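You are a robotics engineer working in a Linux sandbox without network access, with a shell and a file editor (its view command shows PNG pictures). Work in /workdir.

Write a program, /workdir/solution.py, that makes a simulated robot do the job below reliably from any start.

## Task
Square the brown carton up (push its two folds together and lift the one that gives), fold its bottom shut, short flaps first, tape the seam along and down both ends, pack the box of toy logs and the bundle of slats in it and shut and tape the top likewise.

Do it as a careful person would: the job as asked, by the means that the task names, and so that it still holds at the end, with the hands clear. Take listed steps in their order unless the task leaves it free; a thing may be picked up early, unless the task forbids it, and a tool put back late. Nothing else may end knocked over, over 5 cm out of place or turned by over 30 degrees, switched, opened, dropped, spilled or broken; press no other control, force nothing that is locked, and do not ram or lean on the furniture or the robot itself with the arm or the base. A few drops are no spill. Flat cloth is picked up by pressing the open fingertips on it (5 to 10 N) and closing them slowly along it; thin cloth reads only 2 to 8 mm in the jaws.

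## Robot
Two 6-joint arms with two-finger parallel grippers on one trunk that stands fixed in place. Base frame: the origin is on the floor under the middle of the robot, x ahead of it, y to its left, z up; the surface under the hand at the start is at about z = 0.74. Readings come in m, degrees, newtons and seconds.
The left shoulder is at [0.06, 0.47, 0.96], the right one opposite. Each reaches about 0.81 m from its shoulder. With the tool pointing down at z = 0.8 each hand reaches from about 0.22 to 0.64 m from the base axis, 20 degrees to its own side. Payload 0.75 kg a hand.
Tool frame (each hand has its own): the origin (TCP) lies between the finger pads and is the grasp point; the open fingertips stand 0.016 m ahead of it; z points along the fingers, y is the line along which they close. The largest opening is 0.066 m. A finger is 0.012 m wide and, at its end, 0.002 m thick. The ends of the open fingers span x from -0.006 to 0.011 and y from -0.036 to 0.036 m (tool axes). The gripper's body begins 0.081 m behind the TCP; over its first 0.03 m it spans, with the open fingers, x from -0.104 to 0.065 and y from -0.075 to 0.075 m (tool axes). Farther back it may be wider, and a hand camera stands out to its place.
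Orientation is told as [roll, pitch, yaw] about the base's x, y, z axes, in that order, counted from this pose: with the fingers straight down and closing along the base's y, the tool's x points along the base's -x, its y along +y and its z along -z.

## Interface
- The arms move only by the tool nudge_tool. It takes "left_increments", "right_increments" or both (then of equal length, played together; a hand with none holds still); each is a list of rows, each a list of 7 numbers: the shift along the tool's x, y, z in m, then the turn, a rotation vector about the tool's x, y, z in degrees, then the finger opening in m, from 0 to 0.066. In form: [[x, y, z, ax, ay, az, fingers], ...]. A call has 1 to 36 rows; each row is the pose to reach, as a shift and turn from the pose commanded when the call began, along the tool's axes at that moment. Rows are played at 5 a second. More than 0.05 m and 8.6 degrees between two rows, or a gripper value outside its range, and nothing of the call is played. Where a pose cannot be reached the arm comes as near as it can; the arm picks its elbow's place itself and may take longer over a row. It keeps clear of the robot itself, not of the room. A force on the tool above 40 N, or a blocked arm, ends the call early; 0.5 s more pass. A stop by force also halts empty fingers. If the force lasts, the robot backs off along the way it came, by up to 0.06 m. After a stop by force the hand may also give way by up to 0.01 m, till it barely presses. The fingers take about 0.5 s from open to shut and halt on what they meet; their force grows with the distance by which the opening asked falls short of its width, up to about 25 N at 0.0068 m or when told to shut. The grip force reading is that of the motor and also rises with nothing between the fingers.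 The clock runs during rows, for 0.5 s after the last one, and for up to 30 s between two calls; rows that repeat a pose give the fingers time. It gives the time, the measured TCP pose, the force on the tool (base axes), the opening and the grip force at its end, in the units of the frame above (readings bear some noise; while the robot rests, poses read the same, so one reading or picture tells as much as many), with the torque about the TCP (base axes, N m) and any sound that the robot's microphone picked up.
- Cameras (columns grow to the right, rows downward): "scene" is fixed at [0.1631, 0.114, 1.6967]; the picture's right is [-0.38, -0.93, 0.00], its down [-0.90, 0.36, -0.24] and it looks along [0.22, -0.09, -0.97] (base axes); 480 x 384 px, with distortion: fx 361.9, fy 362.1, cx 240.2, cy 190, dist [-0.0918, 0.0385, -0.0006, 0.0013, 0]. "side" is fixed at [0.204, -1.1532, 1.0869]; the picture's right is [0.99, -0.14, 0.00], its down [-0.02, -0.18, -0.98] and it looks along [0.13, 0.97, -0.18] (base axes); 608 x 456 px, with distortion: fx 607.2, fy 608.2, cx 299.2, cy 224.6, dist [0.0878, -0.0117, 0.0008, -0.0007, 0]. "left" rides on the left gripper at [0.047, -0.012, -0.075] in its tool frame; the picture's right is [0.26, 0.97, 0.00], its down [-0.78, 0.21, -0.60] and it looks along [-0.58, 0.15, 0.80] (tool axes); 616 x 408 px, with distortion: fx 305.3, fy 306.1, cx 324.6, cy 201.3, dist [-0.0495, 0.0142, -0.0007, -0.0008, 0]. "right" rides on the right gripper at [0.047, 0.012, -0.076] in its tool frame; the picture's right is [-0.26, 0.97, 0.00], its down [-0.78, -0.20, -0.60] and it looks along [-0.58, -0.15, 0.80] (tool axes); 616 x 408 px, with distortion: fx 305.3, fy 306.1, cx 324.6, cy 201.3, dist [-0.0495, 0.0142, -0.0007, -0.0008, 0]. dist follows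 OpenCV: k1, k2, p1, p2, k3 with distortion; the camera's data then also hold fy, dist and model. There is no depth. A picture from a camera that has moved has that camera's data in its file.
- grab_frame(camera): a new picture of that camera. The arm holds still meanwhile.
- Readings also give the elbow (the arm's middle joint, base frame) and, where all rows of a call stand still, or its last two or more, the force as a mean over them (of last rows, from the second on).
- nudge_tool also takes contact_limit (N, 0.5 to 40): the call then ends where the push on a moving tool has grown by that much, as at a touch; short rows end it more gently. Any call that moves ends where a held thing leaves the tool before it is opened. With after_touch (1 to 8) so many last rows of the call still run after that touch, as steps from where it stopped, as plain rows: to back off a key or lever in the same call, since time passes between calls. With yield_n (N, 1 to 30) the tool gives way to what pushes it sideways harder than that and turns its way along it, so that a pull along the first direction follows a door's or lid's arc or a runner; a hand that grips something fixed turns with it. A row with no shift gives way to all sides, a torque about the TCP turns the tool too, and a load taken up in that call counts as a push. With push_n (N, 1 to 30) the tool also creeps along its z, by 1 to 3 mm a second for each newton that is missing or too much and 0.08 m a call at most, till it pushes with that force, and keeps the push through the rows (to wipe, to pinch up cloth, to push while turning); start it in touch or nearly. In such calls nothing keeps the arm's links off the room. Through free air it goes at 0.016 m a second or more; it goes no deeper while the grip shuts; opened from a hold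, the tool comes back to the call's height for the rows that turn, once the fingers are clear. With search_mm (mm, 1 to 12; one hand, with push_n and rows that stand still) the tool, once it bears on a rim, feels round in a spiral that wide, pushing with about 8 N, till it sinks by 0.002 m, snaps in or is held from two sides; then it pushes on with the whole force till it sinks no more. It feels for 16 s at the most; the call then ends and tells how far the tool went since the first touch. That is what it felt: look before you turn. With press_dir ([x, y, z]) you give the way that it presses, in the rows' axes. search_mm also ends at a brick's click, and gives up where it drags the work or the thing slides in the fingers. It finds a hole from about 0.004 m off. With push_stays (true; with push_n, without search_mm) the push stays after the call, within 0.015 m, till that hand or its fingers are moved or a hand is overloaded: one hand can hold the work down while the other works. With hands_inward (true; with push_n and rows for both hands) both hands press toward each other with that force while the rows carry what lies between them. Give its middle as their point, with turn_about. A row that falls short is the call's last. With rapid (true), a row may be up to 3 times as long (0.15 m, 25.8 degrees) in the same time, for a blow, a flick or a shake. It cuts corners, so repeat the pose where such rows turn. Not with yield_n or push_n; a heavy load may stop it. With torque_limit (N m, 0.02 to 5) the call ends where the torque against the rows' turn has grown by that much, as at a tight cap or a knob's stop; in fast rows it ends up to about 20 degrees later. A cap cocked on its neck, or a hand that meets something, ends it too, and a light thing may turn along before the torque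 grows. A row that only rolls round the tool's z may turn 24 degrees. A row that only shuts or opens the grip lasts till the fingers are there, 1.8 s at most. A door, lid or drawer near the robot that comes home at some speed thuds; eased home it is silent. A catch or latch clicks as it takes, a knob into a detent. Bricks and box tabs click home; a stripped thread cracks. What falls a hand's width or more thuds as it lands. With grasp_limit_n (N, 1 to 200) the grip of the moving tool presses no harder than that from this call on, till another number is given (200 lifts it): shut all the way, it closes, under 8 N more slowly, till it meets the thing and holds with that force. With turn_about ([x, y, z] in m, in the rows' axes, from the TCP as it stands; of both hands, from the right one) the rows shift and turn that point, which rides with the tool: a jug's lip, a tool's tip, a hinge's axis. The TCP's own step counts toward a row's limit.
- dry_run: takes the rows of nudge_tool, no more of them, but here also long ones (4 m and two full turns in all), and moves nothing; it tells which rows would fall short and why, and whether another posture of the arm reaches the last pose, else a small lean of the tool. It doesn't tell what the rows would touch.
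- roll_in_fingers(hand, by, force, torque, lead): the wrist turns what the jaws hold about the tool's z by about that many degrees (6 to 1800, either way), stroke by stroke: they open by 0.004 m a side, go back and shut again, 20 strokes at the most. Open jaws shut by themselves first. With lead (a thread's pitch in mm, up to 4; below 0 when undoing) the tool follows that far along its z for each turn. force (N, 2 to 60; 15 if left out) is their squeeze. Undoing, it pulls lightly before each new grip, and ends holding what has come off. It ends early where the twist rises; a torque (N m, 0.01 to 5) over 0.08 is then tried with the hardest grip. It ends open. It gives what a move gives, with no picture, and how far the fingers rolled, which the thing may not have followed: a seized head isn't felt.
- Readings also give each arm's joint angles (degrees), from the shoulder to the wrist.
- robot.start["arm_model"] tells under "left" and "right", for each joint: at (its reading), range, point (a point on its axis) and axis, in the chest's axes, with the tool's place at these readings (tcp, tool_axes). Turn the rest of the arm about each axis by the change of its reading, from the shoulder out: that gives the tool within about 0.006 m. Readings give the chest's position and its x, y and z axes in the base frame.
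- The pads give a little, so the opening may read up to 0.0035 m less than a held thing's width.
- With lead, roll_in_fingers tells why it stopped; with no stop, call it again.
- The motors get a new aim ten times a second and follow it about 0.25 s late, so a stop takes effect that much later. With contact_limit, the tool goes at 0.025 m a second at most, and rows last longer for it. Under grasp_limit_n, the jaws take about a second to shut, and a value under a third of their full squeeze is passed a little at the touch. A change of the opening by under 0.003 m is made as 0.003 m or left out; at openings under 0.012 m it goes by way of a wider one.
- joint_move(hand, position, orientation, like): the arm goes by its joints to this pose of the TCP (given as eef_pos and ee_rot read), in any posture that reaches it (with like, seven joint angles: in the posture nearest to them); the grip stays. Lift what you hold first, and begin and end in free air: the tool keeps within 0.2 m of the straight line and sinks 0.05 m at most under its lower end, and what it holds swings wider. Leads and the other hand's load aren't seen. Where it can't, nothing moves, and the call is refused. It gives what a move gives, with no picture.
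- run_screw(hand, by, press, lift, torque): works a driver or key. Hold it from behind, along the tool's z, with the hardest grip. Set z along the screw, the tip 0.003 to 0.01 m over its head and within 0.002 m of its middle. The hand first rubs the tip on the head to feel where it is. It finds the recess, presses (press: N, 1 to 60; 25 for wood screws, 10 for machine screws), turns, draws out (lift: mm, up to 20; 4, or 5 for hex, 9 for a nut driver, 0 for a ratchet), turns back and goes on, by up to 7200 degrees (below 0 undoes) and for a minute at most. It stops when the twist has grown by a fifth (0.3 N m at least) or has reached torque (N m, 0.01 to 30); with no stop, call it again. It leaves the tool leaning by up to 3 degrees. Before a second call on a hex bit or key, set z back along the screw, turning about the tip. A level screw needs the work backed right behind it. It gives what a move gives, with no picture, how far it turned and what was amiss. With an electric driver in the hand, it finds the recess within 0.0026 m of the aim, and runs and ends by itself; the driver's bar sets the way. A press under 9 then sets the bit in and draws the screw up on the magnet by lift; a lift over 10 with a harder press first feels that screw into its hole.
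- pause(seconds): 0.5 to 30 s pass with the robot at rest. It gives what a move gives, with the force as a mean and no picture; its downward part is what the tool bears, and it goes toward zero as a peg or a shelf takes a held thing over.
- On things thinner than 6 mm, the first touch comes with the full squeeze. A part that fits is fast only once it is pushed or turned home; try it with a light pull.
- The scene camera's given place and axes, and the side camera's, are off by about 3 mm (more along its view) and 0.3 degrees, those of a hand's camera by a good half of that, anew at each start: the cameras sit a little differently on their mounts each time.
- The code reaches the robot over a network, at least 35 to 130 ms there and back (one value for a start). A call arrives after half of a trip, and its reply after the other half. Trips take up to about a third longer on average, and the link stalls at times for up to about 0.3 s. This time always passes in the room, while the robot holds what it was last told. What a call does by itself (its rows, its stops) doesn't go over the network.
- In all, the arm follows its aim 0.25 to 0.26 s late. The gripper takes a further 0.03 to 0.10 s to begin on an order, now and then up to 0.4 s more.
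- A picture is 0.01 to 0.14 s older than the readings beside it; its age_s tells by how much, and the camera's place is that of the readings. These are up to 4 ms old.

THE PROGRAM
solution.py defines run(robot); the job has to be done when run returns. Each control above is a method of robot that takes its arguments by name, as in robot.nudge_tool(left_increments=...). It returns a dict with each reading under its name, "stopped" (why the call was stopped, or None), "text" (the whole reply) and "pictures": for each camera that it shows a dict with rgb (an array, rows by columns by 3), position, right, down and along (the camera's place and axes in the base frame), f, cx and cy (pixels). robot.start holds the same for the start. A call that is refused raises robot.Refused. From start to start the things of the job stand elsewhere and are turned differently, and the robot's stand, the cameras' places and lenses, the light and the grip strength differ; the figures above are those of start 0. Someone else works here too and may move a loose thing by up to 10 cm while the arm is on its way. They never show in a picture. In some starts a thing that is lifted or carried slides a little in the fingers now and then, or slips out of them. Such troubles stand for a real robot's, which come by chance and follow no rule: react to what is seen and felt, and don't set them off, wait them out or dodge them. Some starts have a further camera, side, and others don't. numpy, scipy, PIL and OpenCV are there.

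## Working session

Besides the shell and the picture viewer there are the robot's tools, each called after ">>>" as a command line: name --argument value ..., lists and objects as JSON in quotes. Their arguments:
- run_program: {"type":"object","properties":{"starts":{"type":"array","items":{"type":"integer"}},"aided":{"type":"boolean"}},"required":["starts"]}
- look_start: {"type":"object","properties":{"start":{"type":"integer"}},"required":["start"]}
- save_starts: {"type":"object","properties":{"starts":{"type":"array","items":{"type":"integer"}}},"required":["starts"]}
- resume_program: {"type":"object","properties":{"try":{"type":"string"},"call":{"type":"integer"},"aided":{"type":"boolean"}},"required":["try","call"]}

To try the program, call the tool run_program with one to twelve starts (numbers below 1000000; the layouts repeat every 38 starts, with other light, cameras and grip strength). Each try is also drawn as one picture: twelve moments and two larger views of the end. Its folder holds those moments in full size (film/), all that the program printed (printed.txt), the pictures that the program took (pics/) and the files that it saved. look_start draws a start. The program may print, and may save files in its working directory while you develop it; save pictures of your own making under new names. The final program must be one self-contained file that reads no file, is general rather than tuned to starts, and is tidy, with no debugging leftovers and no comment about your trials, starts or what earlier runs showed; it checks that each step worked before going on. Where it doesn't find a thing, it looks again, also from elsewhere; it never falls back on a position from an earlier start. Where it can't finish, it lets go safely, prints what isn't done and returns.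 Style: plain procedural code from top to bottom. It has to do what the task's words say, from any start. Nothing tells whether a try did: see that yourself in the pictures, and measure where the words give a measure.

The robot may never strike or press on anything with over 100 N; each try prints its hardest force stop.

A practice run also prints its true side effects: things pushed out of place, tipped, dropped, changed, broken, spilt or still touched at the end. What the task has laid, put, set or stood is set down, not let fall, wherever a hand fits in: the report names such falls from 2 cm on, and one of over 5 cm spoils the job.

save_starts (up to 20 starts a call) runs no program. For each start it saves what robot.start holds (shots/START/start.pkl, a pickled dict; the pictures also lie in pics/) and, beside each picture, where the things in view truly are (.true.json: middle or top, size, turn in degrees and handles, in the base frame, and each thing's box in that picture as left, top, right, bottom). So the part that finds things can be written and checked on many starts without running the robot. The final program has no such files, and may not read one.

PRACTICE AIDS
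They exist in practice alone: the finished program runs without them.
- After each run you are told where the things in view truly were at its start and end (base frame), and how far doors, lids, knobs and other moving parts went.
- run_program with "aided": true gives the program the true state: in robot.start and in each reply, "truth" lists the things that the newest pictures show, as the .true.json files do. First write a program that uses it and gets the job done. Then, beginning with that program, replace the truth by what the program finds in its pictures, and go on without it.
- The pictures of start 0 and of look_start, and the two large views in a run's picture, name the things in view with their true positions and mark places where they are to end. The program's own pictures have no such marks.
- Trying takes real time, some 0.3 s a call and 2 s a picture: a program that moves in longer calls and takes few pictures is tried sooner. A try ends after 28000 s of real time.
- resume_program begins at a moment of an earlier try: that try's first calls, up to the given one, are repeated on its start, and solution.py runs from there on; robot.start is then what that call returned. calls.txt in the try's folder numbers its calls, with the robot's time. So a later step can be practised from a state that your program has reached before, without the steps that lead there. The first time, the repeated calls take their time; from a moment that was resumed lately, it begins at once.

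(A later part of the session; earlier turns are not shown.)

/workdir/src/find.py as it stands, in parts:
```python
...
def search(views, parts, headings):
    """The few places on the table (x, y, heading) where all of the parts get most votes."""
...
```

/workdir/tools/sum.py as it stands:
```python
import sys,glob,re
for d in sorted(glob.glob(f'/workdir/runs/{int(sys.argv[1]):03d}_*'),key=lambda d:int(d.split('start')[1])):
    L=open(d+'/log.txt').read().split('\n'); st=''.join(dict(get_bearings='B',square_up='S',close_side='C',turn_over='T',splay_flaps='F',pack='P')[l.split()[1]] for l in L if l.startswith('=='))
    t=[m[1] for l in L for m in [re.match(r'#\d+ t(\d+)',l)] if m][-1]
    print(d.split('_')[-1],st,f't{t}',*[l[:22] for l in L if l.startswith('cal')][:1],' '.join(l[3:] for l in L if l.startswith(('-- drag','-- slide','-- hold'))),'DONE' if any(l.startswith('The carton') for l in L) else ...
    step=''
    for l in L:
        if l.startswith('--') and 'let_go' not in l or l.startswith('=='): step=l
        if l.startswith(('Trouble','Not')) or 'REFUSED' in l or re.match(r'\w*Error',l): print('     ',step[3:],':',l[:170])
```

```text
truly, at the start (base frame, m): brown carton middle [0.453, -0.109, 0.742], turned -101.0 degrees; box of toy logs middle [0.344, 0.132, 0.761], turned 112.0 degrees; brown carton inside top [0.414, -0.101, 0.813], turned -101.0 degrees; bundle of slats middle [0.537, 0.12, 0.755], turned -79.0 degrees; brown carton back bottom flap middle [0.346, -0.231, 0.751], turned to 0.0 degrees (shut 90.0, open 0.0); brown carton back wall middle [0.426, -0.246, 0.751], turned to 178.0 degrees (shut 90.0, open 0.0); brown carton right bottom flap middle [0.344, -0.266, 0.744], turned to -0.0 degrees (shut 90.0, open 0.0); brown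 carton front bottom flap middle [0.373, -0.093, 0.742], turned to 0.0 degrees (shut 90.0, open 0.0); brown carton right wall middle [0.42, -0.281, 0.744], turned to 2.0 degrees (shut 90.0, open 0.0); brown carton left bottom flap middle [0.383, -0.059, 0.748], turned to 0.0 degrees (shut 90.0, open 0.0); brown carton left wall middle [0.459, -0.074, 0.748], turned to 2.0 degrees (shut 90.0, open 0.0); brown carton back top flap middle [0.506, -0.261, 0.751], turned to 0.0 degrees (shut 90.0, open 0.0); brown carton right top flap middle [0.496, -0.295, 0.744], turned to -0.0 degrees (shut 90.0, open 0.0); brown carton front top flap middle [0.533, -0.124, 0.742], turned to 0.0 degrees (shut 90.0, open 0.0); brown carton left top flap middle [0.535, -0.089, 0.748], turned to 0.0 degrees (shut 90.0, open 0.0); red tape gun middle [0.506, -0.455, 0.769], turned 3.0 degrees
truly, at the end (base frame, m): brown carton middle [0.399, -0.08, 0.787], turned -48.0 degrees; box of toy logs middle [0.36, -0.141, 0.768], turned 134.0 degrees; brown carton inside top [0.346, -0.128, 0.748], turned -48.0 degrees; bundle of slats middle [0.36, -0.142, 0.804], turned -47.0 degrees; brown carton right top flap middle [0.394, -0.181, 0.829], turned to 89.9 degrees (shut 90.0, open 0.0); red tape gun middle [0.507, -0.444, 0.769], turned 7.0 degrees; brown carton right wall middle [0.418, -0.208, 0.787], turned to 89.4 degrees (shut 90.0, open 0.0); brown carton back top flap middle [0.32, -0.153, 0.833], turned to 89.9 degrees (shut 90.0, open 0.0); brown carton front top flap middle [0.373, -0.104, 0.833], turned to 90.2 degrees (shut 90.0, open 0.0); brown carton back wall middle [0.294, -0.177, 0.787], turned to 90.6 degrees (shut 90.0, open 0.0)
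truly, parts that move: brown carton back bottom flap turns from 90 (shut) to 0 (open) degrees: 0 at the start, -0.9 to 90.3 on the way, 90 at the end; brown carton back wall turns from 90 (shut) to 0 (open) degrees: 178 at the start, 45 to 178 on the way, 90.6 at the end; brown carton right bottom flap turns from 90 (shut) to 0 (open) degrees: -0 at the start, -0 to 118.5 on the way, 89.7 at the end; brown carton front bottom flap turns from 90 (shut) to 0 (open) degrees: 0 at the start, -0.1 to 90.4 on the way, 90 at the end; brown carton right wall turns from 90 (shut) to 0 (open) degrees: 2 at the start, 2 to 135.1 on the way, 89.4 at the end; brown carton left bottom flap turns from 90 (shut) to 0 (open) degrees: 0 at the start, 0 to 124.9 on the way, 89.7 at the end; brown carton left wall turns from 90 (shut) to 0 (open) degrees: 2 at the start, 2 to 135.1 on the way, 89.4 at the end; brown carton back top flap turns from 90 (shut) to 0 (open) degrees: 0 at the start, -45.2 to 90.4 on the way, 89.9 at the end

start 9: the program ran to its end; ended at 931 s after 564 calls; force stops 0; side effects: none; picture: runs/089_start9/film.png
truly, at the start (base frame, m): brown carton middle [0.47, -0.034, 0.742], turned -83.0 degrees; box of toy logs middle [0.404, 0.237, 0.761], turned 0.0 degrees; brown carton inside top [0.431, -0.039, 0.813], turned -83.0 degrees; bundle of slats middle [0.434, 0.17, 0.755], turned 3.0 degrees; brown carton back bottom flap middle [0.406, -0.183, 0.751], turned to 0.0 degrees (shut 90.0, open 0.0); brown carton front bottom flap middle [0.389, -0.044, 0.742], turned to 0.0 degrees (shut 90.0, open 0.0); brown carton right bottom flap middle [0.415, -0.217, 0.744], turned to -0.0 degrees (shut 90.0, open 0.0); brown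 carton left bottom flap middle [0.389, -0.009, 0.748], turned to 0.0 degrees (shut 90.0, open 0.0); brown carton back wall middle [0.487, -0.173, 0.751], turned to 178.0 degrees (shut 90.0, open 0.0); brown carton left wall middle [0.466, 0.001, 0.748], turned to 2.0 degrees (shut 90.0, open 0.0); brown carton back top flap middle [0.568, -0.163, 0.751], turned to 0.0 degrees (shut 90.0, open 0.0); red tape gun middle [0.435, -0.359, 0.769], turned -8.0 degrees; brown carton front top flap middle [0.551, -0.024, 0.742], turned to 0.0 degrees (shut 90.0, open 0.0); brown carton left top flap middle [0.542, 0.01, 0.748], turned to 0.0 degrees (shut 90.0, open 0.0); carton leaflet middle [0.715, -0.038, 0.873], turned -84.0 degrees
truly, at the end (base frame, m): brown carton middle [0.306, -0.184, 0.856], turned -45.0 degrees; box of toy logs middle [0.404, 0.237, 0.761], turned 0.0 degrees; brown carton inside top [0.356, -0.133, 0.896], turned -45.0 degrees; bundle of slats middle [0.434, 0.17, 0.755], turned 3.0 degrees; brown carton back bottom flap middle [0.387, -0.102, 0.924], turned to 52.4 degrees (shut 90.0, open 0.0); brown carton front bottom flap middle [0.326, -0.164, 0.924], turned to 52.5 degrees (shut 90.0, open 0.0); brown carton left bottom flap middle [0.306, -0.082, 0.9], turned to 87.0 degrees (shut 90.0, open 0.0); brown carton left wall middle [0.281, -0.057, 0.856], turned to 89.9 degrees (shut 90.0, open 0.0); brown carton right bottom flap middle [0.407, -0.183, 0.9], turned to 87.0 degrees (shut 90.0, open 0.0); brown carton back wall middle [0.407, -0.082, 0.856], turned to 90.1 degrees (shut 90.0, open 0.0); brown carton right wall middle [0.432, -0.208, 0.856], turned to 89.9 degrees (shut 90.0, open 0.0); brown carton left top flap middle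 [0.281, -0.057, 0.779], turned to -0.0 degrees (shut 90.0, open 0.0); brown carton back top flap middle [0.407, -0.082, 0.775], turned to 0.7 degrees (shut 90.0, open 0.0); brown carton front top flap middle [0.306, -0.183, 0.775], turned to 0.9 degrees (shut 90.0, open 0.0); red tape gun middle [0.397, -0.399, 0.769], turned -18.0 degrees; brown carton right top flap middle [0.432, -0.208, 0.779], turned to 0.0 degrees (shut 90.0, open 0.0)
truly, parts that move: brown carton back bottom flap turns from 90 (shut) to 0 (open) degrees: 0 at the start, 0 to 90.3 on the way, 52.4 at the end; brown carton front bottom flap turns from 90 (shut) to 0 (open) degrees: 0 at the start, 0 to 90.4 on the way, 52.5 at the end; brown carton right bottom flap turns from 90 (shut) to 0 (open) degrees: -0 at the start, -0 to 121.7 on the way, 87 at the end; brown carton left bottom flap turns from 90 (shut) to 0 (open) degrees: 0 at the start, 0 to 125.4 on the way, 87 at the end; brown carton back wall turns from 90 (shut) to 0 (open) degrees: 178 at the start, 45 to 178 on the way, 90.1 at the end; brown carton left wall turns from 90 (shut) to 0 (open) degrees: 2 at the start, 2 to 135.1 on the way, 89.9 at the end; brown carton back top flap turns from 90 (shut) to 0 (open) degrees: 0 at the start, -1.3 to 6.7 on the way, 0.7 at the end; brown carton front top flap turns from 90 (shut) to 0 (open) degrees: 0 at the start, -4.6 to 2.9 on the way, 0.9 at the end

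start 10: the program ran to its end; ended at 238 s after 127 calls; force stops 0; side effects: none; picture: runs/089_start10/film.png
truly, at the start (base frame, m): brown carton middle [0.487, -0.06, 0.742], turned -90.0 degrees; box of toy logs middle [0.408, 0.164, 0.761], turned -151.0 degrees; brown carton inside top [0.447, -0.06, 0.813], turned -90.0 degrees; bundle of slats middle [0.603, 0.158, 0.755], turned 6.0 degrees; brown carton front bottom flap middle [0.406, -0.06, 0.742], turned to 0.0 degrees (shut 90.0, open 0.0); brown carton left bottom flap middle [0.41, -0.025, 0.748], turned to 0.0 degrees (shut 90.0, open 0.0); brown carton back bottom flap middle [0.406, -0.2, 0.751], turned to 0.0 degrees (shut 90.0, open 0.0); brown carton left wall middle [0.487, -0.025, 0.748], turned to 2.0 degrees (shut 90.0, open 0.0); brown carton right bottom flap middle [0.41, -0.235, 0.744], turned to -0.0 degrees (shut 90.0, open 0.0); brown carton back wall middle [0.487, -0.2, 0.751], turned to 178.0 degrees (shut 90.0, open 0.0); brown carton right wall middle [0.487, -0.235, 0.744], turned to 2.0 degrees (shut 90.0, open 0.0); brown carton left top flap middle [0.564, -0.025, 0.748], turned to 0.0 degrees (shut 90.0, open 0.0); brown carton front top flap middle [0.568, -0.06, 0.742], turned to 0.0 degrees (shut 90.0, open 0.0); brown carton back top flap middle [0.568, -0.2, 0.751], turned to 0.0 degrees (shut 90.0, open 0.0); brown carton right top flap middle [0.565, -0.235, 0.744], turned to -0.0 degrees (shut 90.0, open 0.0)
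truly, at the end (base frame, m): brown carton middle [0.494, -0.106, 0.742], turned -93.0 degrees; box of toy logs middle [0.408, 0.164, 0.761], turned -151.0 degrees; brown carton inside top [0.454, -0.105, 0.813], turned -93.0 degrees; bundle of slats middle [0.603, 0.158, 0.755], turned 6.0 degrees; red tape gun middle [0.504, -0.435, 0.769], turned -7.0 degrees; brown carton right wall middle [0.485, -0.282, 0.744], turned to 2.0 degrees (shut 90.0, open 0.0); brown carton right bottom flap middle [0.408, -0.278, 0.744], turned to 0.1 degrees (shut 90.0, open 0.0); brown carton back wall middle [0.487, -0.246, 0.751], turned to 178.0 degrees (shut 90.0, open 0.0); brown carton back bottom flap middle [0.406, -0.242, 0.751], turned to 0.0 degrees (shut 90.0, open 0.0); brown carton right top flap middle [0.563, -0.285, 0.744], turned to 0.1 degrees (shut 90.0, open 0.0)
truly, parts that move: brown carton front bottom flap turns from 90 (shut) to 0 (open) degrees: 0 at the start, 0 to 0.1 on the way, 0.1 at the end; brown carton left bottom flap turns from 90 (shut) to 0 (open) degrees: 0 at the start, 0 to 0 on the way, 0 at the end; brown carton back bottom flap turns from 90 (shut) to 0 (open) degrees: 0 at the start, 0 to 0 on the way, 0 at the end; brown carton left wall turns from 90 (shut) to 0 (open) degrees: 2 at the start, 2 to 2 on the way, 2 at the end; brown carton right bottom flap turns from 90 (shut) to 0 (open) degrees: -0 at the start, -0 to 0.1 on the way, 0.1 at the end; brown carton back wall turns from 90 (shut) to 0 (open) degrees: 178 at the start, 178 to 178 on the way, 178 at the end; brown carton right wall turns from 90 (shut) to 0 (open) degrees: 2 at the start, 2 to 2 on the way, 2 at the end; brown carton left top flap turns from 90 (shut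) to 0 (open) degrees: 0 at the start, 0 to 0 on the way, 0 at the end

start 15: the program ran to its end; ended at 871 s after 454 calls; force stops 1, the hardest at 40 N; side effects: none; picture: runs/089_start15/film.png
truly, at the start (base frame, m): brown carton middle [0.37, 0.005, 0.742], turned -63.0 degrees; box of toy logs middle [0.375, 0.195, 0.761], turned 173.0 degrees; brown carton inside top [0.334, -0.013, 0.813], turned -63.0 degrees; bundle of slats middle [0.575, 0.217, 0.755], turned 176.0 degrees; brown carton left bottom flap middle [0.285, 0.001, 0.748], turned to 0.0 degrees (shut 90.0, open 0.0); brown carton front bottom flap middle [0.297, -0.032, 0.742], turned to 0.0 degrees (shut 90.0, open 0.0); brown carton left wall middle [0.354, 0.036, 0.748], turned to 2.0 degrees (shut 90.0, open 0.0); brown carton back bottom flap middle [0.361, -0.157, 0.751], turned to 0.0 degrees (shut 90.0, open 0.0); brown carton back wall middle [0.433, -0.12, 0.751], turned to 178.0 degrees (shut 90.0, open 0.0); brown carton left top flap middle [0.423, 0.071, 0.748], turned to 0.0 degrees (shut 90.0, open 0.0); brown carton front top flap middle [0.442, 0.042, 0.742], turned to 0.0 degrees (shut 90.0, open 0.0); brown carton back top flap middle [0.506, -0.083, 0.751], turned to 0.0 degrees (shut 90.0, open 0.0); carton leaflet middle [0.685, -0.037, 0.873], turned -85.0 degrees
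truly, at the end (base frame, m): brown carton middle [0.304, -0.059, 0.856], turned -71.0 degrees; box of toy logs middle [0.375, 0.195, 0.761], turned 173.0 degrees; brown carton inside top [0.372, -0.036, 0.896], turned -71.0 degrees; bundle of slats middle [0.575, 0.217, 0.755], turned 176.0 degrees; brown carton right bottom flap middle [0.395, -0.104, 0.9], turned to 87.7 degrees (shut 90.0, open 0.0); brown carton left bottom flap middle [0.349, 0.031, 0.9], turned to 87.7 degrees (shut 90.0, open 0.0); brown carton right wall middle [0.406, -0.138, 0.856], turned to 88.9 degrees (shut 90.0, open 0.0); brown carton left wall middle [0.338, 0.065, 0.856], turned to 88.9 degrees (shut 90.0, open 0.0); brown carton back bottom flap middle [0.414, -0.024, 0.924], turned to 52.6 degrees (shut 90.0, open 0.0); brown carton front bottom flap middle [0.33, -0.049, 0.924], turned to 52.4 degrees (shut 90.0, open 0.0); brown carton right top flap middle [0.406, -0.138, 0.779], turned to 0.0 degrees (shut 90.0, open 0.0); brown carton left top flap middle [0.338, 0.065, 0.779], turned to -0.0 degrees (shut 90.0, open 0.0); brown carton back wall middle [0.441, -0.015, 0.856], turned to 91.1 degrees (shut 90.0, open 0.0); red tape gun middle [0.442, -0.398, 0.769], turned -9.0 degrees; brown carton back top flap middle [0.44, -0.015, 0.775], turned to 0.9 degrees (shut 90.0, open 0.0); brown carton front top flap middle [0.304, -0.058, 0.775], turned to 1.0 degrees (shut 90.0, open 0.0)
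truly, parts that move: brown carton left bottom flap turns from 90 (shut) to 0 (open) degrees: 0 at the start, 0 to 126.1 on the way, 87.7 at the end; brown carton front bottom flap turns from 90 (shut) to 0 (open) degrees: 0 at the start, -1.5 to 90.4 on the way, 52.4 at the end; brown carton left wall turns from 90 (shut) to 0 (open) degrees: 2 at the start, 2 to 135.1 on the way, 88.9 at the end; brown carton back bottom flap turns from 90 (shut) to 0 (open) degrees: 0 at the start, -1.5 to 90.3 on the way, 52.6 at the end; brown carton back wall turns from 90 (shut) to 0 (open) degrees: 178 at the start, 45 to 178 on the way, 91.1 at the end; brown carton left top flap turns from 90 (shut) to 0 (open) degrees: 0 at the start, 0 to 0 on the way, -0 at the end; brown carton front top flap turns from 90 (shut) to 0 (open) degrees: 0 at the start, -7.9 to 2.8 on the way, 1 at the end; brown carton back top flap turns from 90 (shut) to 0 (open) degrees: 0 at the start, -2.1 to 10.5 on the way, 0.9 at the end

start 18: the program ran to its end; ended at 1116 s after 536 calls; force stops 1, the hardest at 40 N; side effects: none; picture: runs/089_start18/film.png
truly, at the start (base frame, m): brown carton middle [0.428, -0.045, 0.742], turned -117.0 degrees; box of toy logs middle [0.351, 0.155, 0.761], turned -19.0 degrees; brown carton inside top [0.392, -0.027, 0.813], turned -117.0 degrees; bundle of slats middle [0.51, 0.15, 0.755], turned -150.0 degrees; brown carton left bottom flap middle [0.374, 0.021, 0.748], turned to 0.0 degrees (shut 90.0, open 0.0); brown carton front bottom flap middle [0.355, -0.008, 0.742], turned to 0.0 degrees (shut 90.0, open 0.0); brown carton back bottom flap middle [0.292, -0.133, 0.751], turned to 0.0 degrees (shut 90.0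, open 0.0); brown carton right bottom flap middle [0.28, -0.167, 0.744], turned to -0.0 degrees (shut 90.0, open 0.0); brown carton left wall middle [0.444, -0.014, 0.748], turned to 2.0 degrees (shut 90.0, open 0.0); brown carton back wall middle [0.365, -0.17, 0.751], turned to 178.0 degrees (shut 90.0, open 0.0); brown carton back top flap middle [0.438, -0.206, 0.751], turned to 0.0 degrees (shut 90.0, open 0.0); brown carton left top flap middle [0.513, -0.048, 0.748], turned to 0.0 degrees (shut 90.0, open 0.0); brown carton front top flap middle [0.5, -0.081, 0.742], turned to 0.0 degrees (shut 90.0, open 0.0)
truly, at the end (base frame, m): brown carton middle [0.411, -0.087, 0.787], turned -46.0 degrees; box of toy logs middle [0.35, -0.137, 0.768], turned -47.0 degrees; brown carton inside top [0.359, -0.136, 0.748], turned -46.0 degrees; bundle of slats middle [0.343, -0.135, 0.804], turned 131.0 degrees; brown carton left top flap middle [0.308, -0.085, 0.831], turned to 87.5 degrees (shut 90.0, open 0.0); brown carton right top flap middle [0.408, -0.187, 0.831], turned to 87.5 degrees (shut 90.0, open 0.0); brown carton back top flap middle [0.326, -0.165, 0.855], turned to 51.9 degrees (shut 90.0, open 0.0); brown carton front top flap middle [0.39, -0.106, 0.855], turned to 51.9 degrees (shut 90.0, open 0.0); brown carton left wall middle [0.284, -0.058, 0.787], turned to 90.8 degrees (shut 90.0, open 0.0); brown carton right wall middle [0.432, -0.213, 0.787], turned to 90.8 degrees (shut 90.0, open 0.0); brown carton left bottom flap middle [0.308, -0.085, 0.745], turned to 89.7 degrees (shut 90.0, open 0.0); brown carton right bottom flap middle [0.408, -0.187, 0.745], turned to 89.7 degrees (shut 90.0, open 0.0); brown carton back wall middle [0.305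, -0.184, 0.787], turned to 89.2 degrees (shut 90.0, open 0.0); brown carton back bottom flap middle [0.331, -0.16, 0.742], turned to 90.0 degrees (shut 90.0, open 0.0); brown carton front bottom flap middle [0.385, -0.111, 0.742], turned to 90.0 degrees (shut 90.0, open 0.0); red tape gun middle [0.447, -0.453, 0.769], turned -11.0 degrees
truly, parts that move: brown carton left bottom flap turns from 90 (shut) to 0 (open) degrees: 0 at the start, 0 to 126 on the way, 89.7 at the end; brown carton front bottom flap turns from 90 (shut) to 0 (open) degrees: 0 at the start, 0 to 90.4 on the way, 90 at the end; brown carton back bottom flap turns from 90 (shut) to 0 (open) degrees: 0 at the start, 0 to 90.4 on the way, 90 at the end; brown carton right bottom flap turns from 90 (shut) to 0 (open) degrees: -0 at the start, -0 to 122.4 on the way, 89.7 at the end; brown carton left wall turns from 90 (shut) to 0 (open) degrees: 2 at the start, 2 to 135.1 on the way, 90.8 at the end; brown carton back wall turns from 90 (shut) to 0 (open) degrees: 178 at the start, 45 to 178 on the way, 89.2 at the end; brown carton back top flap turns from 90 (shut) to 0 (open) degrees: 0 at the start, -44.7 to 90.4 on the way, 51.9 at the end; brown carton left top flap turns from 90 (shut) to 0 (open) degrees: 0 at the start, 0 to 96.8 on the way, 87.5 at the end

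start 20: the program ran to its end; ended at 256 s after 134 calls; force stops 8, the hardest at 45 N; side effects: none; picture: runs/089_start20/film.png
truly, at the start (base frame, m): brown carton middle [0.474, -0.014, 0.742], turned -107.0 degrees; box of toy logs middle [0.428, 0.179, 0.761], turned 10.0 degrees; brown carton inside top [0.436, -0.002, 0.813], turned -107.0 degrees; bundle of slats middle [0.567, 0.25, 0.755], turned 0.0 degrees; brown carton back bottom flap middle [0.355, -0.124, 0.751], turned to 0.0 degrees (shut 90.0, open 0.0); brown carton right bottom flap middle [0.348, -0.158, 0.744], turned to -0.0 degrees (shut 90.0, open 0.0); brown carton front bottom flap middle [0.396, 0.01, 0.742], turned to 0.0 degrees (shut 90.0, open 0.0); brown carton left bottom flap middle [0.411, 0.042, 0.748], turned to 0.0 degrees (shut 90.0, open 0.0); brown carton back wall middle [0.433, -0.148, 0.751], turned to 178.0 degrees (shut 90.0, open 0.0); brown carton left wall middle [0.485, 0.019, 0.748], turned to 2.0 degrees (shut 90.0, open 0.0); brown carton back top flap middle [0.51, -0.172, 0.751], turned to 0.0 degrees (shut 90.0, open 0.0); brown carton front top flap middle [0.552, -0.038, 0.742], turned to 0.0 degrees (shut 90.0, open 0.0); brown carton left top flap middle [0.559, -0.004, 0.748], turned to 0.0 degrees (shut 90.0, open 0.0)
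truly, at the end (base frame, m): brown carton middle [0.474, -0.014, 0.742], turned -107.0 degrees; box of toy logs middle [0.428, 0.179, 0.761], turned 10.0 degrees; brown carton inside top [0.436, -0.002, 0.813], turned -107.0 degrees; bundle of slats middle [0.567, 0.25, 0.755], turned 0.0 degrees; brown carton left bottom flap middle [0.411, 0.042, 0.748], turned to 0.0 degrees (shut 90.0, open 0.0); brown carton left wall middle [0.485, 0.019, 0.748], turned to 2.0 degrees (shut 90.0, open 0.0); brown carton back wall middle [0.433, -0.148, 0.751], turned to 178.0 degrees (shut 90.0, open 0.0); brown carton right bottom flap middle [0.348, -0.158, 0.744], turned to -0.0 degrees (shut 90.0, open 0.0); brown carton back top flap middle [0.51, -0.172, 0.751], turned to 0.0 degrees (shut 90.0, open 0.0); brown carton back bottom flap middle [0.355, -0.124, 0.751], turned to 0.0 degrees (shut 90.0, open 0.0); brown carton front bottom flap middle [0.396, 0.01, 0.742], turned to 0.0 degrees (shut 90.0, open 0.0); brown carton left top flap middle [0.559, -0.004, 0.748], turned to 0.0 degrees (shut 90.0, open 0.0); brown carton front top flap middle [0.552, -0.038, 0.742], turned to 0.0 degrees (shut 90.0, open 0.0); carton leaflet middle [0.745, -0.025, 0.873], turned -81.0 degrees; red tape gun middle [0.601, -0.39, 0.769], turned 7.0 degrees
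truly, parts that move: brown carton back bottom flap turns from 90 (shut) to 0 (open) degrees: 0 at the start, 0 to 0 on the way, 0 at the end; brown carton right bottom flap turns from 90 (shut) to 0 (open) degrees: -0 at the start, -0 to -0 on the way, -0 at the end; brown carton front bottom flap turns from 90 (shut) to 0 (open) degrees: 0 at the start, 0 to 0 on the way, 0 at the end; brown carton left bottom flap turns from 90 (shut) to 0 (open) degrees: 0 at the start, 0 to 0 on the way, 0 at the end; brown carton back wall turns from 90 (shut) to 0 (open) degrees: 178 at the start, 178 to 178 on the way, 178 at the end; brown carton left wall turns from 90 (shut) to 0 (open) degrees: 2 at the start, 2 to 2 on the way, 2 at the end; brown carton back top flap turns from 90 (shut) to 0 (open) degrees: 0 at the start, 0 to 0 on the way, 0 at the end; brown carton front top flap turns from 90 (shut) to 0 (open) degrees: 0 at the start, 0 to 0 on the way, 0 at the end

start 28: the program ran to its end; ended at 731 s after 327 calls; force stops 0; side effects: none; picture: runs/089_start28/film.png
truly, at the start (base frame, m): brown carton middle [0.379, -0.077, 0.742], turned -91.0 degrees; box of toy logs middle [0.391, 0.114, 0.761], turned 5.0 degrees; brown carton inside top [0.339, -0.077, 0.813], turned -91.0 degrees; bundle of slats middle [0.544, 0.119, 0.755], turned -123.0 degrees; brown carton back wall middle [0.376, -0.217, 0.751], turned to 178.0 degrees (shut 90.0, open 0.0); brown carton back bottom flap middle [0.295, -0.216, 0.751], turned to 0.0 degrees (shut 90.0, open 0.0); brown carton right wall middle [0.375, -0.253, 0.744], turned to 2.0 degrees (shut 90.0, open 0.0); brown carton back top flap middle [0.457, -0.219, 0.751], turned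 to 0.0 degrees (shut 90.0, open 0.0); brown carton right bottom flap middle [0.298, -0.251, 0.744], turned to -0.0 degrees (shut 90.0, open 0.0); brown carton right top flap middle [0.453, -0.254, 0.744], turned to -0.0 degrees (shut 90.0, open 0.0); brown carton front bottom flap middle [0.297, -0.076, 0.742], turned to 0.0 degrees (shut 90.0, open 0.0); brown carton left wall middle [0.379, -0.042, 0.748], turned to 2.0 degrees (shut 90.0, open 0.0); brown carton front top flap middle [0.46, -0.079, 0.742], turned to 0.0 degrees (shut 90.0, open 0.0); brown carton left bottom flap middle [0.302, -0.041, 0.748], turned to 0.0 degrees (shut 90.0, open 0.0); brown carton left top flap middle [0.457, -0.044, 0.748], turned to 0.0 degrees (shut 90.0, open 0.0); red tape gun middle [0.523, -0.456, 0.769], turned 3.0 degrees
truly, at the end (base frame, m): brown carton middle [0.407, -0.089, 0.787], turned -43.0 degrees; box of toy logs middle [0.37, -0.154, 0.768], turned 137.0 degrees; brown carton inside top [0.359, -0.142, 0.748], turned -43.0 degrees; bundle of slats middle [0.372, -0.154, 0.804], turned -42.0 degrees; brown carton right top flap middle [0.41, -0.188, 0.829], turned to 89.9 degrees (shut 90.0, open 0.0); red tape gun middle [0.523, -0.445, 0.769], turned 10.0 degrees; brown carton right wall middle [0.435, -0.213, 0.787], turned to 92.2 degrees (shut 90.0, open 0.0); brown carton back top flap middle [0.33, -0.165, 0.833], turned to 90.1 degrees (shut 90.0, open 0.0); brown carton front top flap middle [0.383, -0.116, 0.833], turned to 90.2 degrees (shut 90.0, open 0.0); brown carton back wall middle [0.306, -0.192, 0.787], turned to 87.8 degrees (shut 90.0, open 0.0)
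truly, parts that move: brown carton back wall turns from 90 (shut) to 0 (open) degrees: 178 at the start, 45 to 178 on the way, 87.8 at the end; brown carton back bottom flap turns from 90 (shut) to 0 (open) degrees: 0 at the start, 0 to 90.3 on the way, 90 at the end; brown carton right wall turns from 90 (shut) to 0 (open) degrees: 2 at the start, 2 to 135.1 on the way, 92.2 at the end; brown carton back top flap turns from 90 (shut) to 0 (open) degrees: 0 at the start, -40.4 to 90.4 on the way, 90.1 at the end; brown carton right bottom flap turns from 90 (shut) to 0 (open) degrees: -0 at the start, -0 to 118.4 on the way, 89.7 at the end; brown carton right top flap turns from 90 (shut) to 0 (open) degrees: -0 at the start, -0 to 96.7 on the way, 89.9 at the end; brown carton front bottom flap turns from 90 (shut) to 0 (open) degrees: 0 at the start, 0 to 90.4 on the way, 90 at the end; brown carton left wall turns from 90 (shut) to 0 (open) degrees: 2 at the start, 2 to 135.1 on the way, 92.2 at the end

start 32: the program ran to its end; ended at 263 s after 146 calls; force stops 1, the hardest at 42 N; side effects: none; picture: runs/089_start32/film.png
truly, at the start (base frame, m): box of toy logs middle [0.397, 0.136, 0.761], turned 109.0 degrees; brown carton inside top [0.447, -0.077, 0.813], turned -92.0 degrees; bundle of slats middle [0.575, 0.123, 0.755], turned -20.0 degrees; packing scale tare button middle [0.385, 0.741, 0.899], slid to -0.0 (shut 0.0, open 0.002); packing scale middle [0.33, 0.827, 0.889], turned 0.0 degrees; notepad middle [0.1, 0.827, 0.884], turned 2.0 degrees; brown carton back bottom flap middle [0.4, -0.216, 0.751], turned to 0.0 degrees (shut 90.0, open 0.0); brown carton front bottom flap middle [0.405, -0.076, 0.742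], turned to 0.0 degrees (shut 90.0, open 0.0); brown carton left bottom flap middle [0.41, -0.041, 0.748], turned to 0.0 degrees (shut 90.0, open 0.0); brown carton right bottom flap middle [0.403, -0.251, 0.744], turned to -0.0 degrees (shut 90.0, open 0.0); brown carton back wall middle [0.482, -0.218, 0.751], turned to 178.0 degrees (shut 90.0, open 0.0); brown carton left wall middle [0.487, -0.043, 0.748], turned to 2.0 degrees (shut 90.0, open 0.0); brown carton right wall middle [0.481, -0.254, 0.744], turned to 2.0 degrees (shut 90.0, open 0.0); brown carton back top flap middle [0.563, -0.221, 0.751], turned to 0.0 degrees (shut 90.0, open 0.0); right finishing bench drawer middle [0.079, 0.814, 0.759], slid to 0.0 (shut 0.0, open 0.385); brown carton front top flap middle [0.568, -0.081, 0.742], turned to 0.0 degrees (shut 90.0, open 0.0)
truly, at the end (base frame, m): brown carton middle [0.297, -0.195, 0.849], turned -69.0 degrees; box of toy logs middle [0.397, 0.136, 0.761], turned 109.0 degrees; brown carton inside top [0.361, -0.169, 0.894], turned -69.0 degrees; bundle of slats middle [0.575, 0.123, 0.755], turned -20.0 degrees; brown carton left bottom flap middle [0.335, -0.103, 0.897], turned to 85.5 degrees (shut 90.0, open 0.0); brown carton back bottom flap middle [0.405, -0.151, 0.931], turned to 38.0 degrees (shut 90.0, open 0.0); brown carton left wall middle [0.325, -0.07, 0.851], turned to 89.9 degrees (shut 90.0, open 0.0); brown carton front bottom flap middle [0.313, -0.187, 0.924], turned to 39.1 degrees (shut 90.0, open 0.0); brown carton back wall middle [0.431, -0.143, 0.859], turned to 90.1 degrees (shut 90.0, open 0.0); brown carton right bottom flap middle [0.386, -0.236, 0.9], turned to 85.5 degrees (shut 90.0, open 0.0); brown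 carton left top flap middle [0.331, -0.071, 0.774], turned to 1.5 degrees (shut 90.0, open 0.0); brown carton right wall middle [0.403, -0.269, 0.857], turned to 89.9 degrees (shut 90.0, open 0.0); brown carton back top flap middle [0.436, -0.143, 0.778], turned to 0.7 degrees (shut 90.0, open 0.0); brown carton front top flap middle [0.303, -0.195, 0.768], turned to 0.3 degrees (shut 90.0, open 0.0); brown carton right top flap middle [0.408, -0.269, 0.78], turned to 0.2 degrees (shut 90.0, open 0.0); red tape gun middle [0.563, -0.412, 0.769], turned -1.0 degrees
truly, parts that move: packing scale tare button slides from 0 (shut) to 2 (open) mm: -0 at the start, -0 to -0 on the way, -0 at the end; brown carton back bottom flap turns from 90 (shut) to 0 (open) degrees: 0 at the start, 0 to 72.3 on the way, 38 at the end; brown carton front bottom flap turns from 90 (shut) to 0 (open) degrees: 0 at the start, 0 to 76.7 on the way, 39.1 at the end; brown carton left bottom flap turns from 90 (shut) to 0 (open) degrees: 0 at the start, 0 to 125.7 on the way, 85.5 at the end; brown carton right bottom flap turns from 90 (shut) to 0 (open) degrees: -0 at the start, -0 to 126.5 on the way, 85.5 at the end; brown carton back wall turns from 90 (shut) to 0 (open) degrees: 178 at the start, 45 to 178 on the way, 90.1 at the end; brown carton left wall turns from 90 (shut) to 0 (open) degrees: 2 at the start, 2 to 135.1 on the way, 89.9 at the end; brown carton right wall turns from 90 (shut) to 0 (open) degrees: 2 at the start, 2 to 135.1 on the way, 89.9 at the end

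start 33: the program ran to its end; ended at 895 s after 422 calls; force stops 4, the hardest at 47 N; side effects: none; picture: runs/089_start33/film.png
truly, at the start (base frame, m): brown carton middle [0.422, -0.094, 0.742], turned -111.0 degrees; box of toy logs middle [0.444, 0.103, 0.761], turned 157.0 degrees; brown carton inside top [0.385, -0.08, 0.813], turned -111.0 degrees; bundle of slats middle [0.643, 0.16, 0.755], turned 32.0 degrees; brown carton back bottom flap middle [0.296, -0.195, 0.751], turned to 0.0 degrees (shut 90.0, open 0.0); brown carton back wall middle [0.371, -0.225, 0.751], turned to 178.0 degrees (shut 90.0, open 0.0); brown carton right bottom flap middle [0.286, -0.23, 0.744], turned to -0.0 degrees (shut 90.0, open 0.0); brown carton front bottom flap middle [0.346, -0.065, 0.742], turned to 0.0 degrees (shut 90.0, open 0.0); brown carton left bottom flap middle [0.362, -0.034, 0.748], turned to 0.0 degrees (shut 90.0, open 0.0); brown carton left wall middle [0.434, -0.061, 0.748], turned to 2.0 degrees (shut 90.0, open 0.0); brown carton back top flap middle [0.447, -0.254, 0.751], turned to 0.0 degrees (shut 90.0, open 0.0); brown carton front top flap middle [0.498, -0.124, 0.742], turned to 0.0 degrees (shut 90.0, open 0.0); brown carton left top flap middle [0.507, -0.089, 0.748], turned to 0.0 degrees (shut 90.0, open 0.0); red tape gun middle [0.443, -0.438, 0.769], turned -6.0 degrees
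truly, at the end (base frame, m): brown carton middle [0.405, -0.089, 0.787], turned -46.0 degrees; box of toy logs middle [0.363, -0.151, 0.768], turned 134.0 degrees; brown carton inside top [0.353, -0.139, 0.748], turned -46.0 degrees; bundle of slats middle [0.365, -0.151, 0.804], turned -46.0 degrees; brown carton right top flap middle [0.402, -0.188, 0.829], turned to 89.9 degrees (shut 90.0, open 0.0); red tape gun middle [0.438, -0.436, 0.769], turned -6.0 degrees; brown carton right wall middle [0.426, -0.214, 0.787], turned to 92.2 degrees (shut 90.0, open 0.0); brown carton back top flap middle [0.324, -0.161, 0.833], turned to 90.1 degrees (shut 90.0, open 0.0); brown carton front top flap middle [0.379, -0.114, 0.833], turned to 90.3 degrees (shut 90.0, open 0.0); brown carton back wall middle [0.298, -0.186, 0.787], turned to 87.8 degrees (shut 90.0, open 0.0)
truly, parts that move: brown carton back bottom flap turns from 90 (shut) to 0 (open) degrees: 0 at the start, -1.3 to 90.3 on the way, 90 at the end; brown carton back wall turns from 90 (shut) to 0 (open) degrees: 178 at the start, 45 to 178 on the way, 87.8 at the end; brown carton right bottom flap turns from 90 (shut) to 0 (open) degrees: -0 at the start, -0 to 121 on the way, 89.7 at the end; brown carton front bottom flap turns from 90 (shut) to 0 (open) degrees: 0 at the start, -1.5 to 90.4 on the way, 90 at the end; brown carton left bottom flap turns from 90 (shut) to 0 (open) degrees: 0 at the start, 0 to 125.4 on the way, 89.7 at the end; brown carton left wall turns from 90 (shut) to 0 (open) degrees: 2 at the start, 2 to 135 on the way, 92.2 at the end; brown carton back top flap turns from 90 (shut) to 0 (open) degrees: 0 at the start, -41.4 to 90.4 on the way, 90.1 at the end; brown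 carton front top flap turns from 90 (shut) to 0 (open) degrees: 0 at the start, -36.8 to 90.3 on the way, 90.3 at the end
```

```bash
cd /workdir; python3 tools/sum.py 89 | cut -c1-200 | uniq -c | cut -c5-
```

```text
  1 start0 BSSSCCTTTTTTTT t486 cal 0.16 36 work [ 362 slide slide slide slide slide slide slide FAIL
  1       carry : Trouble: stopped in row 23 (left hand): the force on the tool passed its limit at 40 N (the readings are from after the stop); the commanded pose is now the measured one
  7       carry : Trouble: the carton has been moved
  1       carry : Not done: turning it over, spreading its top flaps, packing the toy logs, packing the slats, shutting and taping its top
  1 start4 BSSSSCCTTFFPPPPPCCC t659 cal 0.14 36 work [ 362 drag_flat drag_goods slide DONE
  1       lay_gun_down : Trouble: stopped in row 7 (right hand): the held thing left the tool; the commanded pose is now the measured one
  1 start5 BSSSCCTTFFFFFFFF t561 cal 0.15 36 work [ 362 slide slide slide slide FAIL
  1       carry : Not done: spreading its top flaps, packing the toy logs, packing the slats, shutting and taping its top
  1 start7 BSSSSCCTTTFFPPPPCCCCC t925 cal 0.15 36 work [ 362 drag_flat slide slide hold_flaps hold_flaps DONE
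  1       take_gun : Trouble: the right hand can't reach the tape gun's place
  1       tape_seam : #337 REFUSED joint_move it found no way there; nothing moved
  1       tape_seam : #338 REFUSED joint_move it found no way there; nothing moved
  1       tape_seam : Trouble: the right arm finds no way to [ 0.554 -0.338  1.058]
  1 start9 BSSSSSSSSCCCCCCCC t931 cal 0.15 36 work [ 362 drag_flat drag_flat hold_flaps slide hold_flaps hold_flaps hold_flaps slide hold_flaps FAIL
  6       take_gun : Trouble: the tape gun can't be picked up
  1       take_gun : Not done: shutting and taping its bottom, turning it over, spreading its top flaps, packing the toy logs, packing the slats, shutting and taping its top
  1 start10 BSSSSSSSS t238 cal 0.15 36 work [ 390 drag_flat drag_flat drag_flat FAIL
  1       square_up : Trouble: there is no room to square the carton up
  1       drag_flat : Trouble: the left hand can't reach [ 0.498 -0.071  0.876] and go on from there
  1       square_up : Trouble: there is no room to square the carton up
  1       square_up : Not done: squaring the carton up, shutting and taping its bottom, turning it over, spreading its top flaps, packing the toy logs, packing the slats, shutting and taping i
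  1 start15 BSSSSCCCCCCCC t871 cal 0.18 36 work [ 362 drag_flat slide hold_flaps hold_flaps slide hold_flaps slide hold_flaps FAIL
  3       tape_seam : Trouble: the tape hasn't taken hold
  1       tape_seam : Trouble while letting go: stopped in row 3 (right hand): the arm was blocked; the commanded pose is now the measured one
  1       lay_gun_down : Trouble while letting go: stopped in row 8 (right hand): the force on the tool passed its limit at 40 N (the readings are from after the stop); the commanded pose is now 
  1       lay_gun_down : Not done: shutting and taping its bottom, turning it over, spreading its top flaps, packing the toy logs, packing the slats, shutting and taping its top
  1 start18 BSSSCCTTTFFPPPPPCCCCCCCC t1116 cal 0.16 36 work [ 362 slide slide hold_flaps slide hold_flaps slide hold_flaps slide FAIL
  1       tape_seam : Trouble: the tape hasn't taken hold
  1       pack bundle of slats 50 : Trouble: stopped in row 6 (left hand): the held thing left the tool; the commanded pose is now the measured one
  1       tape_seam : Trouble: the tape hasn't taken hold
  1       lay_gun_down : Trouble: stopped in row 2 (right hand): the force on the tool passed its limit at 40 N (the readings are from after the stop); the commanded pose is now the measured one
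  1       carry : Not done: shutting and taping its top
  1 start20 BSSSSSSSS t256 cal 0.16 36 work [ 386  FAIL
  6       open_tube : Trouble: stopped in row 5 (right hand): the force on the tool passed its limit at 40 N (the readings are from after the stop); the commanded pose is now the measured one
  1       open_tube : Trouble: stopped in row 5 (right hand): the force on the tool passed its limit at 45 N (the readings are from after the stop); the commanded pose is now the measured one
  1       open_tube : Trouble: stopped in row 5 (right hand): the force on the tool passed its limit at 42 N (the readings are from after the stop); the commanded pose is now the measured one
  1       open_tube : Not done: squaring the carton up, shutting and taping its bottom, turning it over, spreading its top flaps, packing the toy logs, packing the slats, shutting and taping i
  1 start28 BSSSCCTTFFPPPPPCCC t731 cal 0.14 36 work [ 362 drag_goods slide DONE
  1 start32 BSSSCCCCCCCC t263 cal 0.14 36 work [ 395 slide slide slide slide slide slide slide FAIL
  1       fold_long_flaps : Trouble: stopped in row 5 (right hand): the force on the tool passed its limit at 42 N (the readings are from after the stop); the commanded pose is now the measured one
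  1       carry : Trouble: the right hand can't reach [ 0.413 -0.308  1.006] and go on from there
  1       carry : Trouble: the right hand can't reach [ 0.414 -0.307  1.006] and go on from there
  1       carry : Trouble: the right hand can't reach [ 0.414 -0.309  1.006] and go on from there
  1       carry : Trouble: the right hand can't reach [ 0.413 -0.308  1.006] and go on from there
  1       carry : Trouble: the right hand can't reach [ 0.414 -0.309  1.006] and go on from there
  1       carry : Trouble: the right hand can't reach [ 0.414 -0.308  1.006] and go on from there
  1       carry : Trouble: the right hand can't reach [ 0.413 -0.308  1.006] and go on from there
  1       carry : Not done: shutting and taping its bottom, turning it over, spreading its top flaps, packing the toy logs, packing the slats, shutting and taping its top
  1 start33 BSSSSSSCCTTTTFFFPPPPPCCCC t895 cal 0.14 36 work [ 362 slide slide drag_goods slide hold_flaps DONE
  1       open_tube : Trouble: stopped in row 5 (right hand): the force on the tool passed its limit at 41 N (the readings are from after the stop); the commanded pose is now the measured one
  1       open_tube : Trouble: stopped in row 5 (right hand): the force on the tool passed its limit at 47 N (the readings are from after the stop); the commanded pose is now the measured one
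  1       open_tube : Trouble: stopped in row 5 (right hand): the force on the tool passed its limit at 45 N (the readings are from after the stop); the commanded pose is now the measured one
  1       carry : Trouble: stopped in row 24 (left hand): the force on the tool passed its limit at 40 N (the readings are from after the stop); the commanded pose is now the measured one
  1       take_gun : Trouble: the right hand can't reach the tape gun's place
```

```bash
cd /workdir; cat > tools/sec.sh <<'E'
# sec.sh FOLDER PATTERN N LINES : lines after the Nth match
awk -v p="$2" -v k=$3 '$0~p{n++} n>=k' runs/$1/log.txt | grep -v '^#[0-9]* t[0-9]*$' | head -$4 | sed 's/stopped in row \([0-9]*\) (\([a-z]*\) hand): the force on the tool passed its limit at \([0-9]*\) N.*/FSTOP row \1 \2 \3N/; s/head pan, tilt: [^]]*]//' | cut -c1-${5:-170}
E
for s in 0 5 33 28; do echo "## $s"; sh tools/sec.sh 089_start$s '== turn_over' 1 14 | grep -v '^--\|^=='; done
```

```text
## 0
  FIND carton162 pics 137-139 [86/2/0 95/1/5 93/2/2] 1.5s -> [ 354 -143] y131 w94 f[90 90 91] err[3 0] -0.9 || | C[ 351 -143  856] y132
#140 t310 | l [262 -29 1015] e[3 0 13] a1.8 F[0 0 2] w65.9
#141 t311 | l [259 -27 1011] e[0 1 9] a0.9 F[-1 2 2] w0.0
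#142 t314 | r [455 -259 1007] e[0 -1 9] a1.4 F[-6 -2 0] w65.9
#143 t315 | r [455 -258 1005] e[0 -1 7] a1.1 F[-4 -2 1] w65.9
#147 t318 | l [260 -27 863] e[1 1 1] a0.2 F[1 -2 4] w0.0 | r [455 -258 858] e[0 0 0] a0.5 F[2 0 2] w65.9
#148 t320 | l [279 -55 862] e[-4 1 0] a0.6 F[-13 23 10] w0.0 | r [439 -243 858] e[8 -13  1] a1.4 F[18 -10 -3] w65.9
#149 t328 | l [309 -8 937] e[-3 2 -8] a1.1 F[-1 1 -5] w0.0 | r [427 -221 938] e[9 -12  1] a2.0 F[-3 -12  3] w65.9
#150 t332 | l [319 15 939] e[1 4 -7] a0.9 F[2 3 -5] w0.0 | r [424 -204 945] e[9 -15 -3] a1.5 F[14 -10 -1] w65.9
#151 t337 | l [318 13 825] e[0 0 -1] a0.1 F[3 -5 -3] w0.0 | r [425 -205 828] e[0 0 0] a0.1 F[3 1 -4] w65.9 FSTOP row 23 left 40N
Trouble: FSTOP row 23 left 40N
## 5
  FIND carton162 pics 142-144 [76/0/0 95/0/4 96/0/1] 1.8s -> [ 352 -145] y131 w92 f[86 88 92] err[0 0] 0.2 || | C[ 353 -145  856] y131
#145 t332 | l [260 -29 1015] e[2 0 13] a1.7 F[-1 0 2] w66.0
#146 t334 | l [258 -29 1014] e[1 0 12] a1.4 F[-1 1 2] w0.0
#147 t336 | r [452 -262 1008] e[0 -2 11] a1.5 F[0 0 3] w66.0
#148 t337 | r [452 -262 1008] e[0 -2 10] a1.5 F[-1 0 2] w66.0
#152 t340 | l [257 -28 863] e[-1 2 1] a0.2 F[1 -1 4] w0.0 | r [453 -260 860] e[1 0 2] a0.2 F[1 0 4] w66.0
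#153 t342 | l [276 -56 864] e[-5 1 2] a0.6 F[-16 28 11] w0.0 | r [437 -249 858] e[9 -17  0] a2.0 F[20 -13 -2] w66.0
#154 t350 | l [310 -8 943] e[-2 2 -2] a0.5 F[-1 2 0] w0.0 | r [427 -225 936] e[10 -15 -1] a2.1 F[-2 -13  0] w66.0
#155 t354 | l [314 12 939] e[-4 0 -7] a1.2 F[0 -1 1] w0.0 | r [425 -201 946] e[10 -12 -3] a2.6 F[16 -6 -2] w66.0
#156 t361 | l [302 44 805] e[0 1 -2] a0.3 F[5 -6 -6] w0.0 | r [431 -222 810] e[0 0 2] a0.2 F[-7 -2 3] w66.0
#157 t363 | l [304  43 1005] e[3 0 -2] a0.7 F[1 -1 -5] w0.0 | r [432 -224 1009] e[1 -2 1] a0.2 F[2 1 -4] w66.0
## 33
  FIND carton162 pics 180-182 [85/1/0 95/0/4 94/1/0] 1.7s -> [ 352 -138] y132 w93 f[85 87 92] err[-3  3] 0.8 || | C[ 355 -140  856] y131
#183 t395 | l [258 -25 1014] e[3 0 12] a1.4 F[0 -2 1] w65.9
#184 t396 | l [255 -24 1012] e[1 0 10] a1.1 F[-1 1 2] w0.0
#185 t399 | r [455 -252 1008] e[0 -1 10] a1.5 F[0 0 3] w65.9
#186 t400 | r [455 -252 1007] e[0 -1 9] a1.3 F[-3 -1 2] w65.9
#190 t403 | l [253 -24 861] e[-1 1 -1] a0.4 F[1 -2 3] w0.0 | r [454 -250 858] e[0 0 0] a0.2 F[1 0 3] w65.9
#191 t405 | l [273 -50 861] e[-6 2 -1] a0.5 F[-14 26  9] w0.0 | r [438 -238 857] e[9 -15 -1] a1.6 F[20 -10 -4] w65.9
#192 t413 | l [307 -5 938] e[-3 3 -8] a1.0 F[-2 3 -4] w0.0 | r [428 -222 938] e[11 -15  1] a2.0 F[-3 -14  4] w65.9
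#193 t417 | l [319 16 940] e[1 5 -6] a1.2 F[1 5 -3] w0.0 | r [425 -206 943] e[10 -17 -5] a1.6 F[14 -12 -2] w65.9
#194 t423 | l [325 16 818] e[0 0 0] a0.1 F[2 -1 0] w0.0 | r [429 -206 825] e[0 0 0] a0.1 F[3 0 -3] w65.9 FSTOP row 24 left 40N
Trouble: FSTOP row 24 left 40N
## 28
  FIND carton162 pics 150-152 [94/1/0 94/1/5 96/1/0] 1.5s -> [ 351 -142] y132 w92 f[85 91 91] err[0 3] 0.5 || | C[ 351 -145  856] y131
#153 t342 | l [257 -29 1015] e[3 -1 13] a1.8 F[1 -1 2] w65.9
#154 t343 | l [254 -29 1013] e[0 0 11] a1.3 F[1 1 2] w0.0
#155 t346 | r [453 -256 1008] e[1 -1 10] a1.6 F[1 -2 4] w65.8
#156 t346 | r [453 -256 1008] e[0 -1 10] a1.5 F[0 -1 3] w65.8
#160 t350 | l [255 -28 863] e[1 0 1] a0.3 F[2 -3 3] w0.0 | r [451 -256 857] e[-1 0 -1] a0.3 F[-2 -1 4] w65.8
#161 t352 | l [273 -54 861] e[-6 2 0] a0.5 F[-16 28  9] w0.0 | r [437 -244 858] e[9 -16  1] a1.7 F[20 -12 -2] w65.9
#162 t360 | l [307 -7 937] e[-3 3 -9] a1.3 F[-1 4 -5] w0.0 | r [428 -224 939] e[11 -15  1] a2.2 F[0 -14  3] w65.9
#163 t364 | l [321 16 938] e[3 5 -8] a1.1 F[2 6 -4] w0.0 | r [425 -207 944] e[10 -18 -5] a1.9 F[15 -12 -2] w65.9
#164 t371 | l [302 43 806] e[0 0 0] a0.3 F[5 -8 -7] w0.0 | r [432 -222 809] e[1 0 1] a0.2 F[-7 -1 3] w65.8
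#165 t373 | l [304  46 1005] e[2 2 -1] a0.6 F[0 0 -5] w0.0 | r [432 -224 1008] e[1 -1 1] a0.4 F[0 0 -4] w65.8
```

```bash
cd /workdir; for s in 0 5 33 28 4 7 18; do echo "## $s"; sh tools/sec.sh 089_start$s '== turn_over' 2 12 230| grep 'FIND' | head -2; done; python3 - <<'E'
import cv2,numpy as np,glob,re
ims=[]
for s,n in ((0,152),(5,158),(33,195)):
    f=sorted(glob.glob(f'runs/089_start{s}/p*_scene.png')); f=[x for x in f if int(re.search(r'p(\d+)_',x)[1])>n][0]
    im=cv2.imread(f)[60:330,80:400]; ims.append(cv2.resize(im,None,fx=1.3,fy=1.3))
cv2.imwrite('v/a.png',np.hstack(ims))
E
```

```text
## 0
  FIND carton162 pics 157-159 [93/2/17 93/3/19 89/2/21] 1.4s -> [453 -62] y123 w86 f[92 93 90] err[40 13] 5.2 || bt=-1 lw=92 | C[413 -74 814] y117
## 5
  FIND carton92 pics 161-163 [97/0/0 93/3/13 92/1/2] 1.4s -> [403 -68] y126 w89 f[ 7 -6  9] err[27 16] 0.8 || | C[376 -84 814] y125
  FIND carton92 pics 161-163 [97/0/0 93/3/13 92/1/2] 1.3s -> [403 -68] y126 w89 f[ 7 -6  9] err[27 16] 0.8 || | C[376 -84 814] y125
## 33
  FIND carton162 pics 200-202 [93/3/0 92/4/8 93/1/5] 1.7s -> [405 -83] y116 w89 f[86 92 92] err[30 16] 2.0 || | C[375 -98 814] y113
## 28
  FIND carton92 pics 169-171 [93/2/0 91/2/4 96/1/0] 1.8s -> [360 -91] y117 w89 f[-1  1  1] || ft=1
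  FIND carton92 pics 169-171 [93/2/0 91/2/4 96/1/0] 1.8s -> [360 -91] y117 w89 f[-1  1  1] || ft=1
## 4
  FIND carton92 pics 172-174 [94/0/0 94/0/6 95/1/4] 1.6s -> [360 -93] y118 w88 f[2 1 1] || bt=-1 ft=1
  FIND carton92 pics 172-174 [94/0/0 94/0/6 95/1/4] 1.5s -> [360 -93] y118 w88 f[2 1 1] || bt=-1 ft=1
## 7
  FIND carton162 pics 195-197 [94/0/0 95/1/7 96/0/4] 1.7s -> [ 363 -137] y135 w87 f[90 90 90] err[ 3 -2] -0.6 || rt=-1 | C[ 360 -134  856] y136
## 18
  FIND carton162 pics 140-142 [80/2/0 95/1/4 95/1/1] 1.7s -> [ 362 -134] y132 w93 f[85 92 89] err[2 0] 0.8 || | C[ 360 -134  856] y131
```

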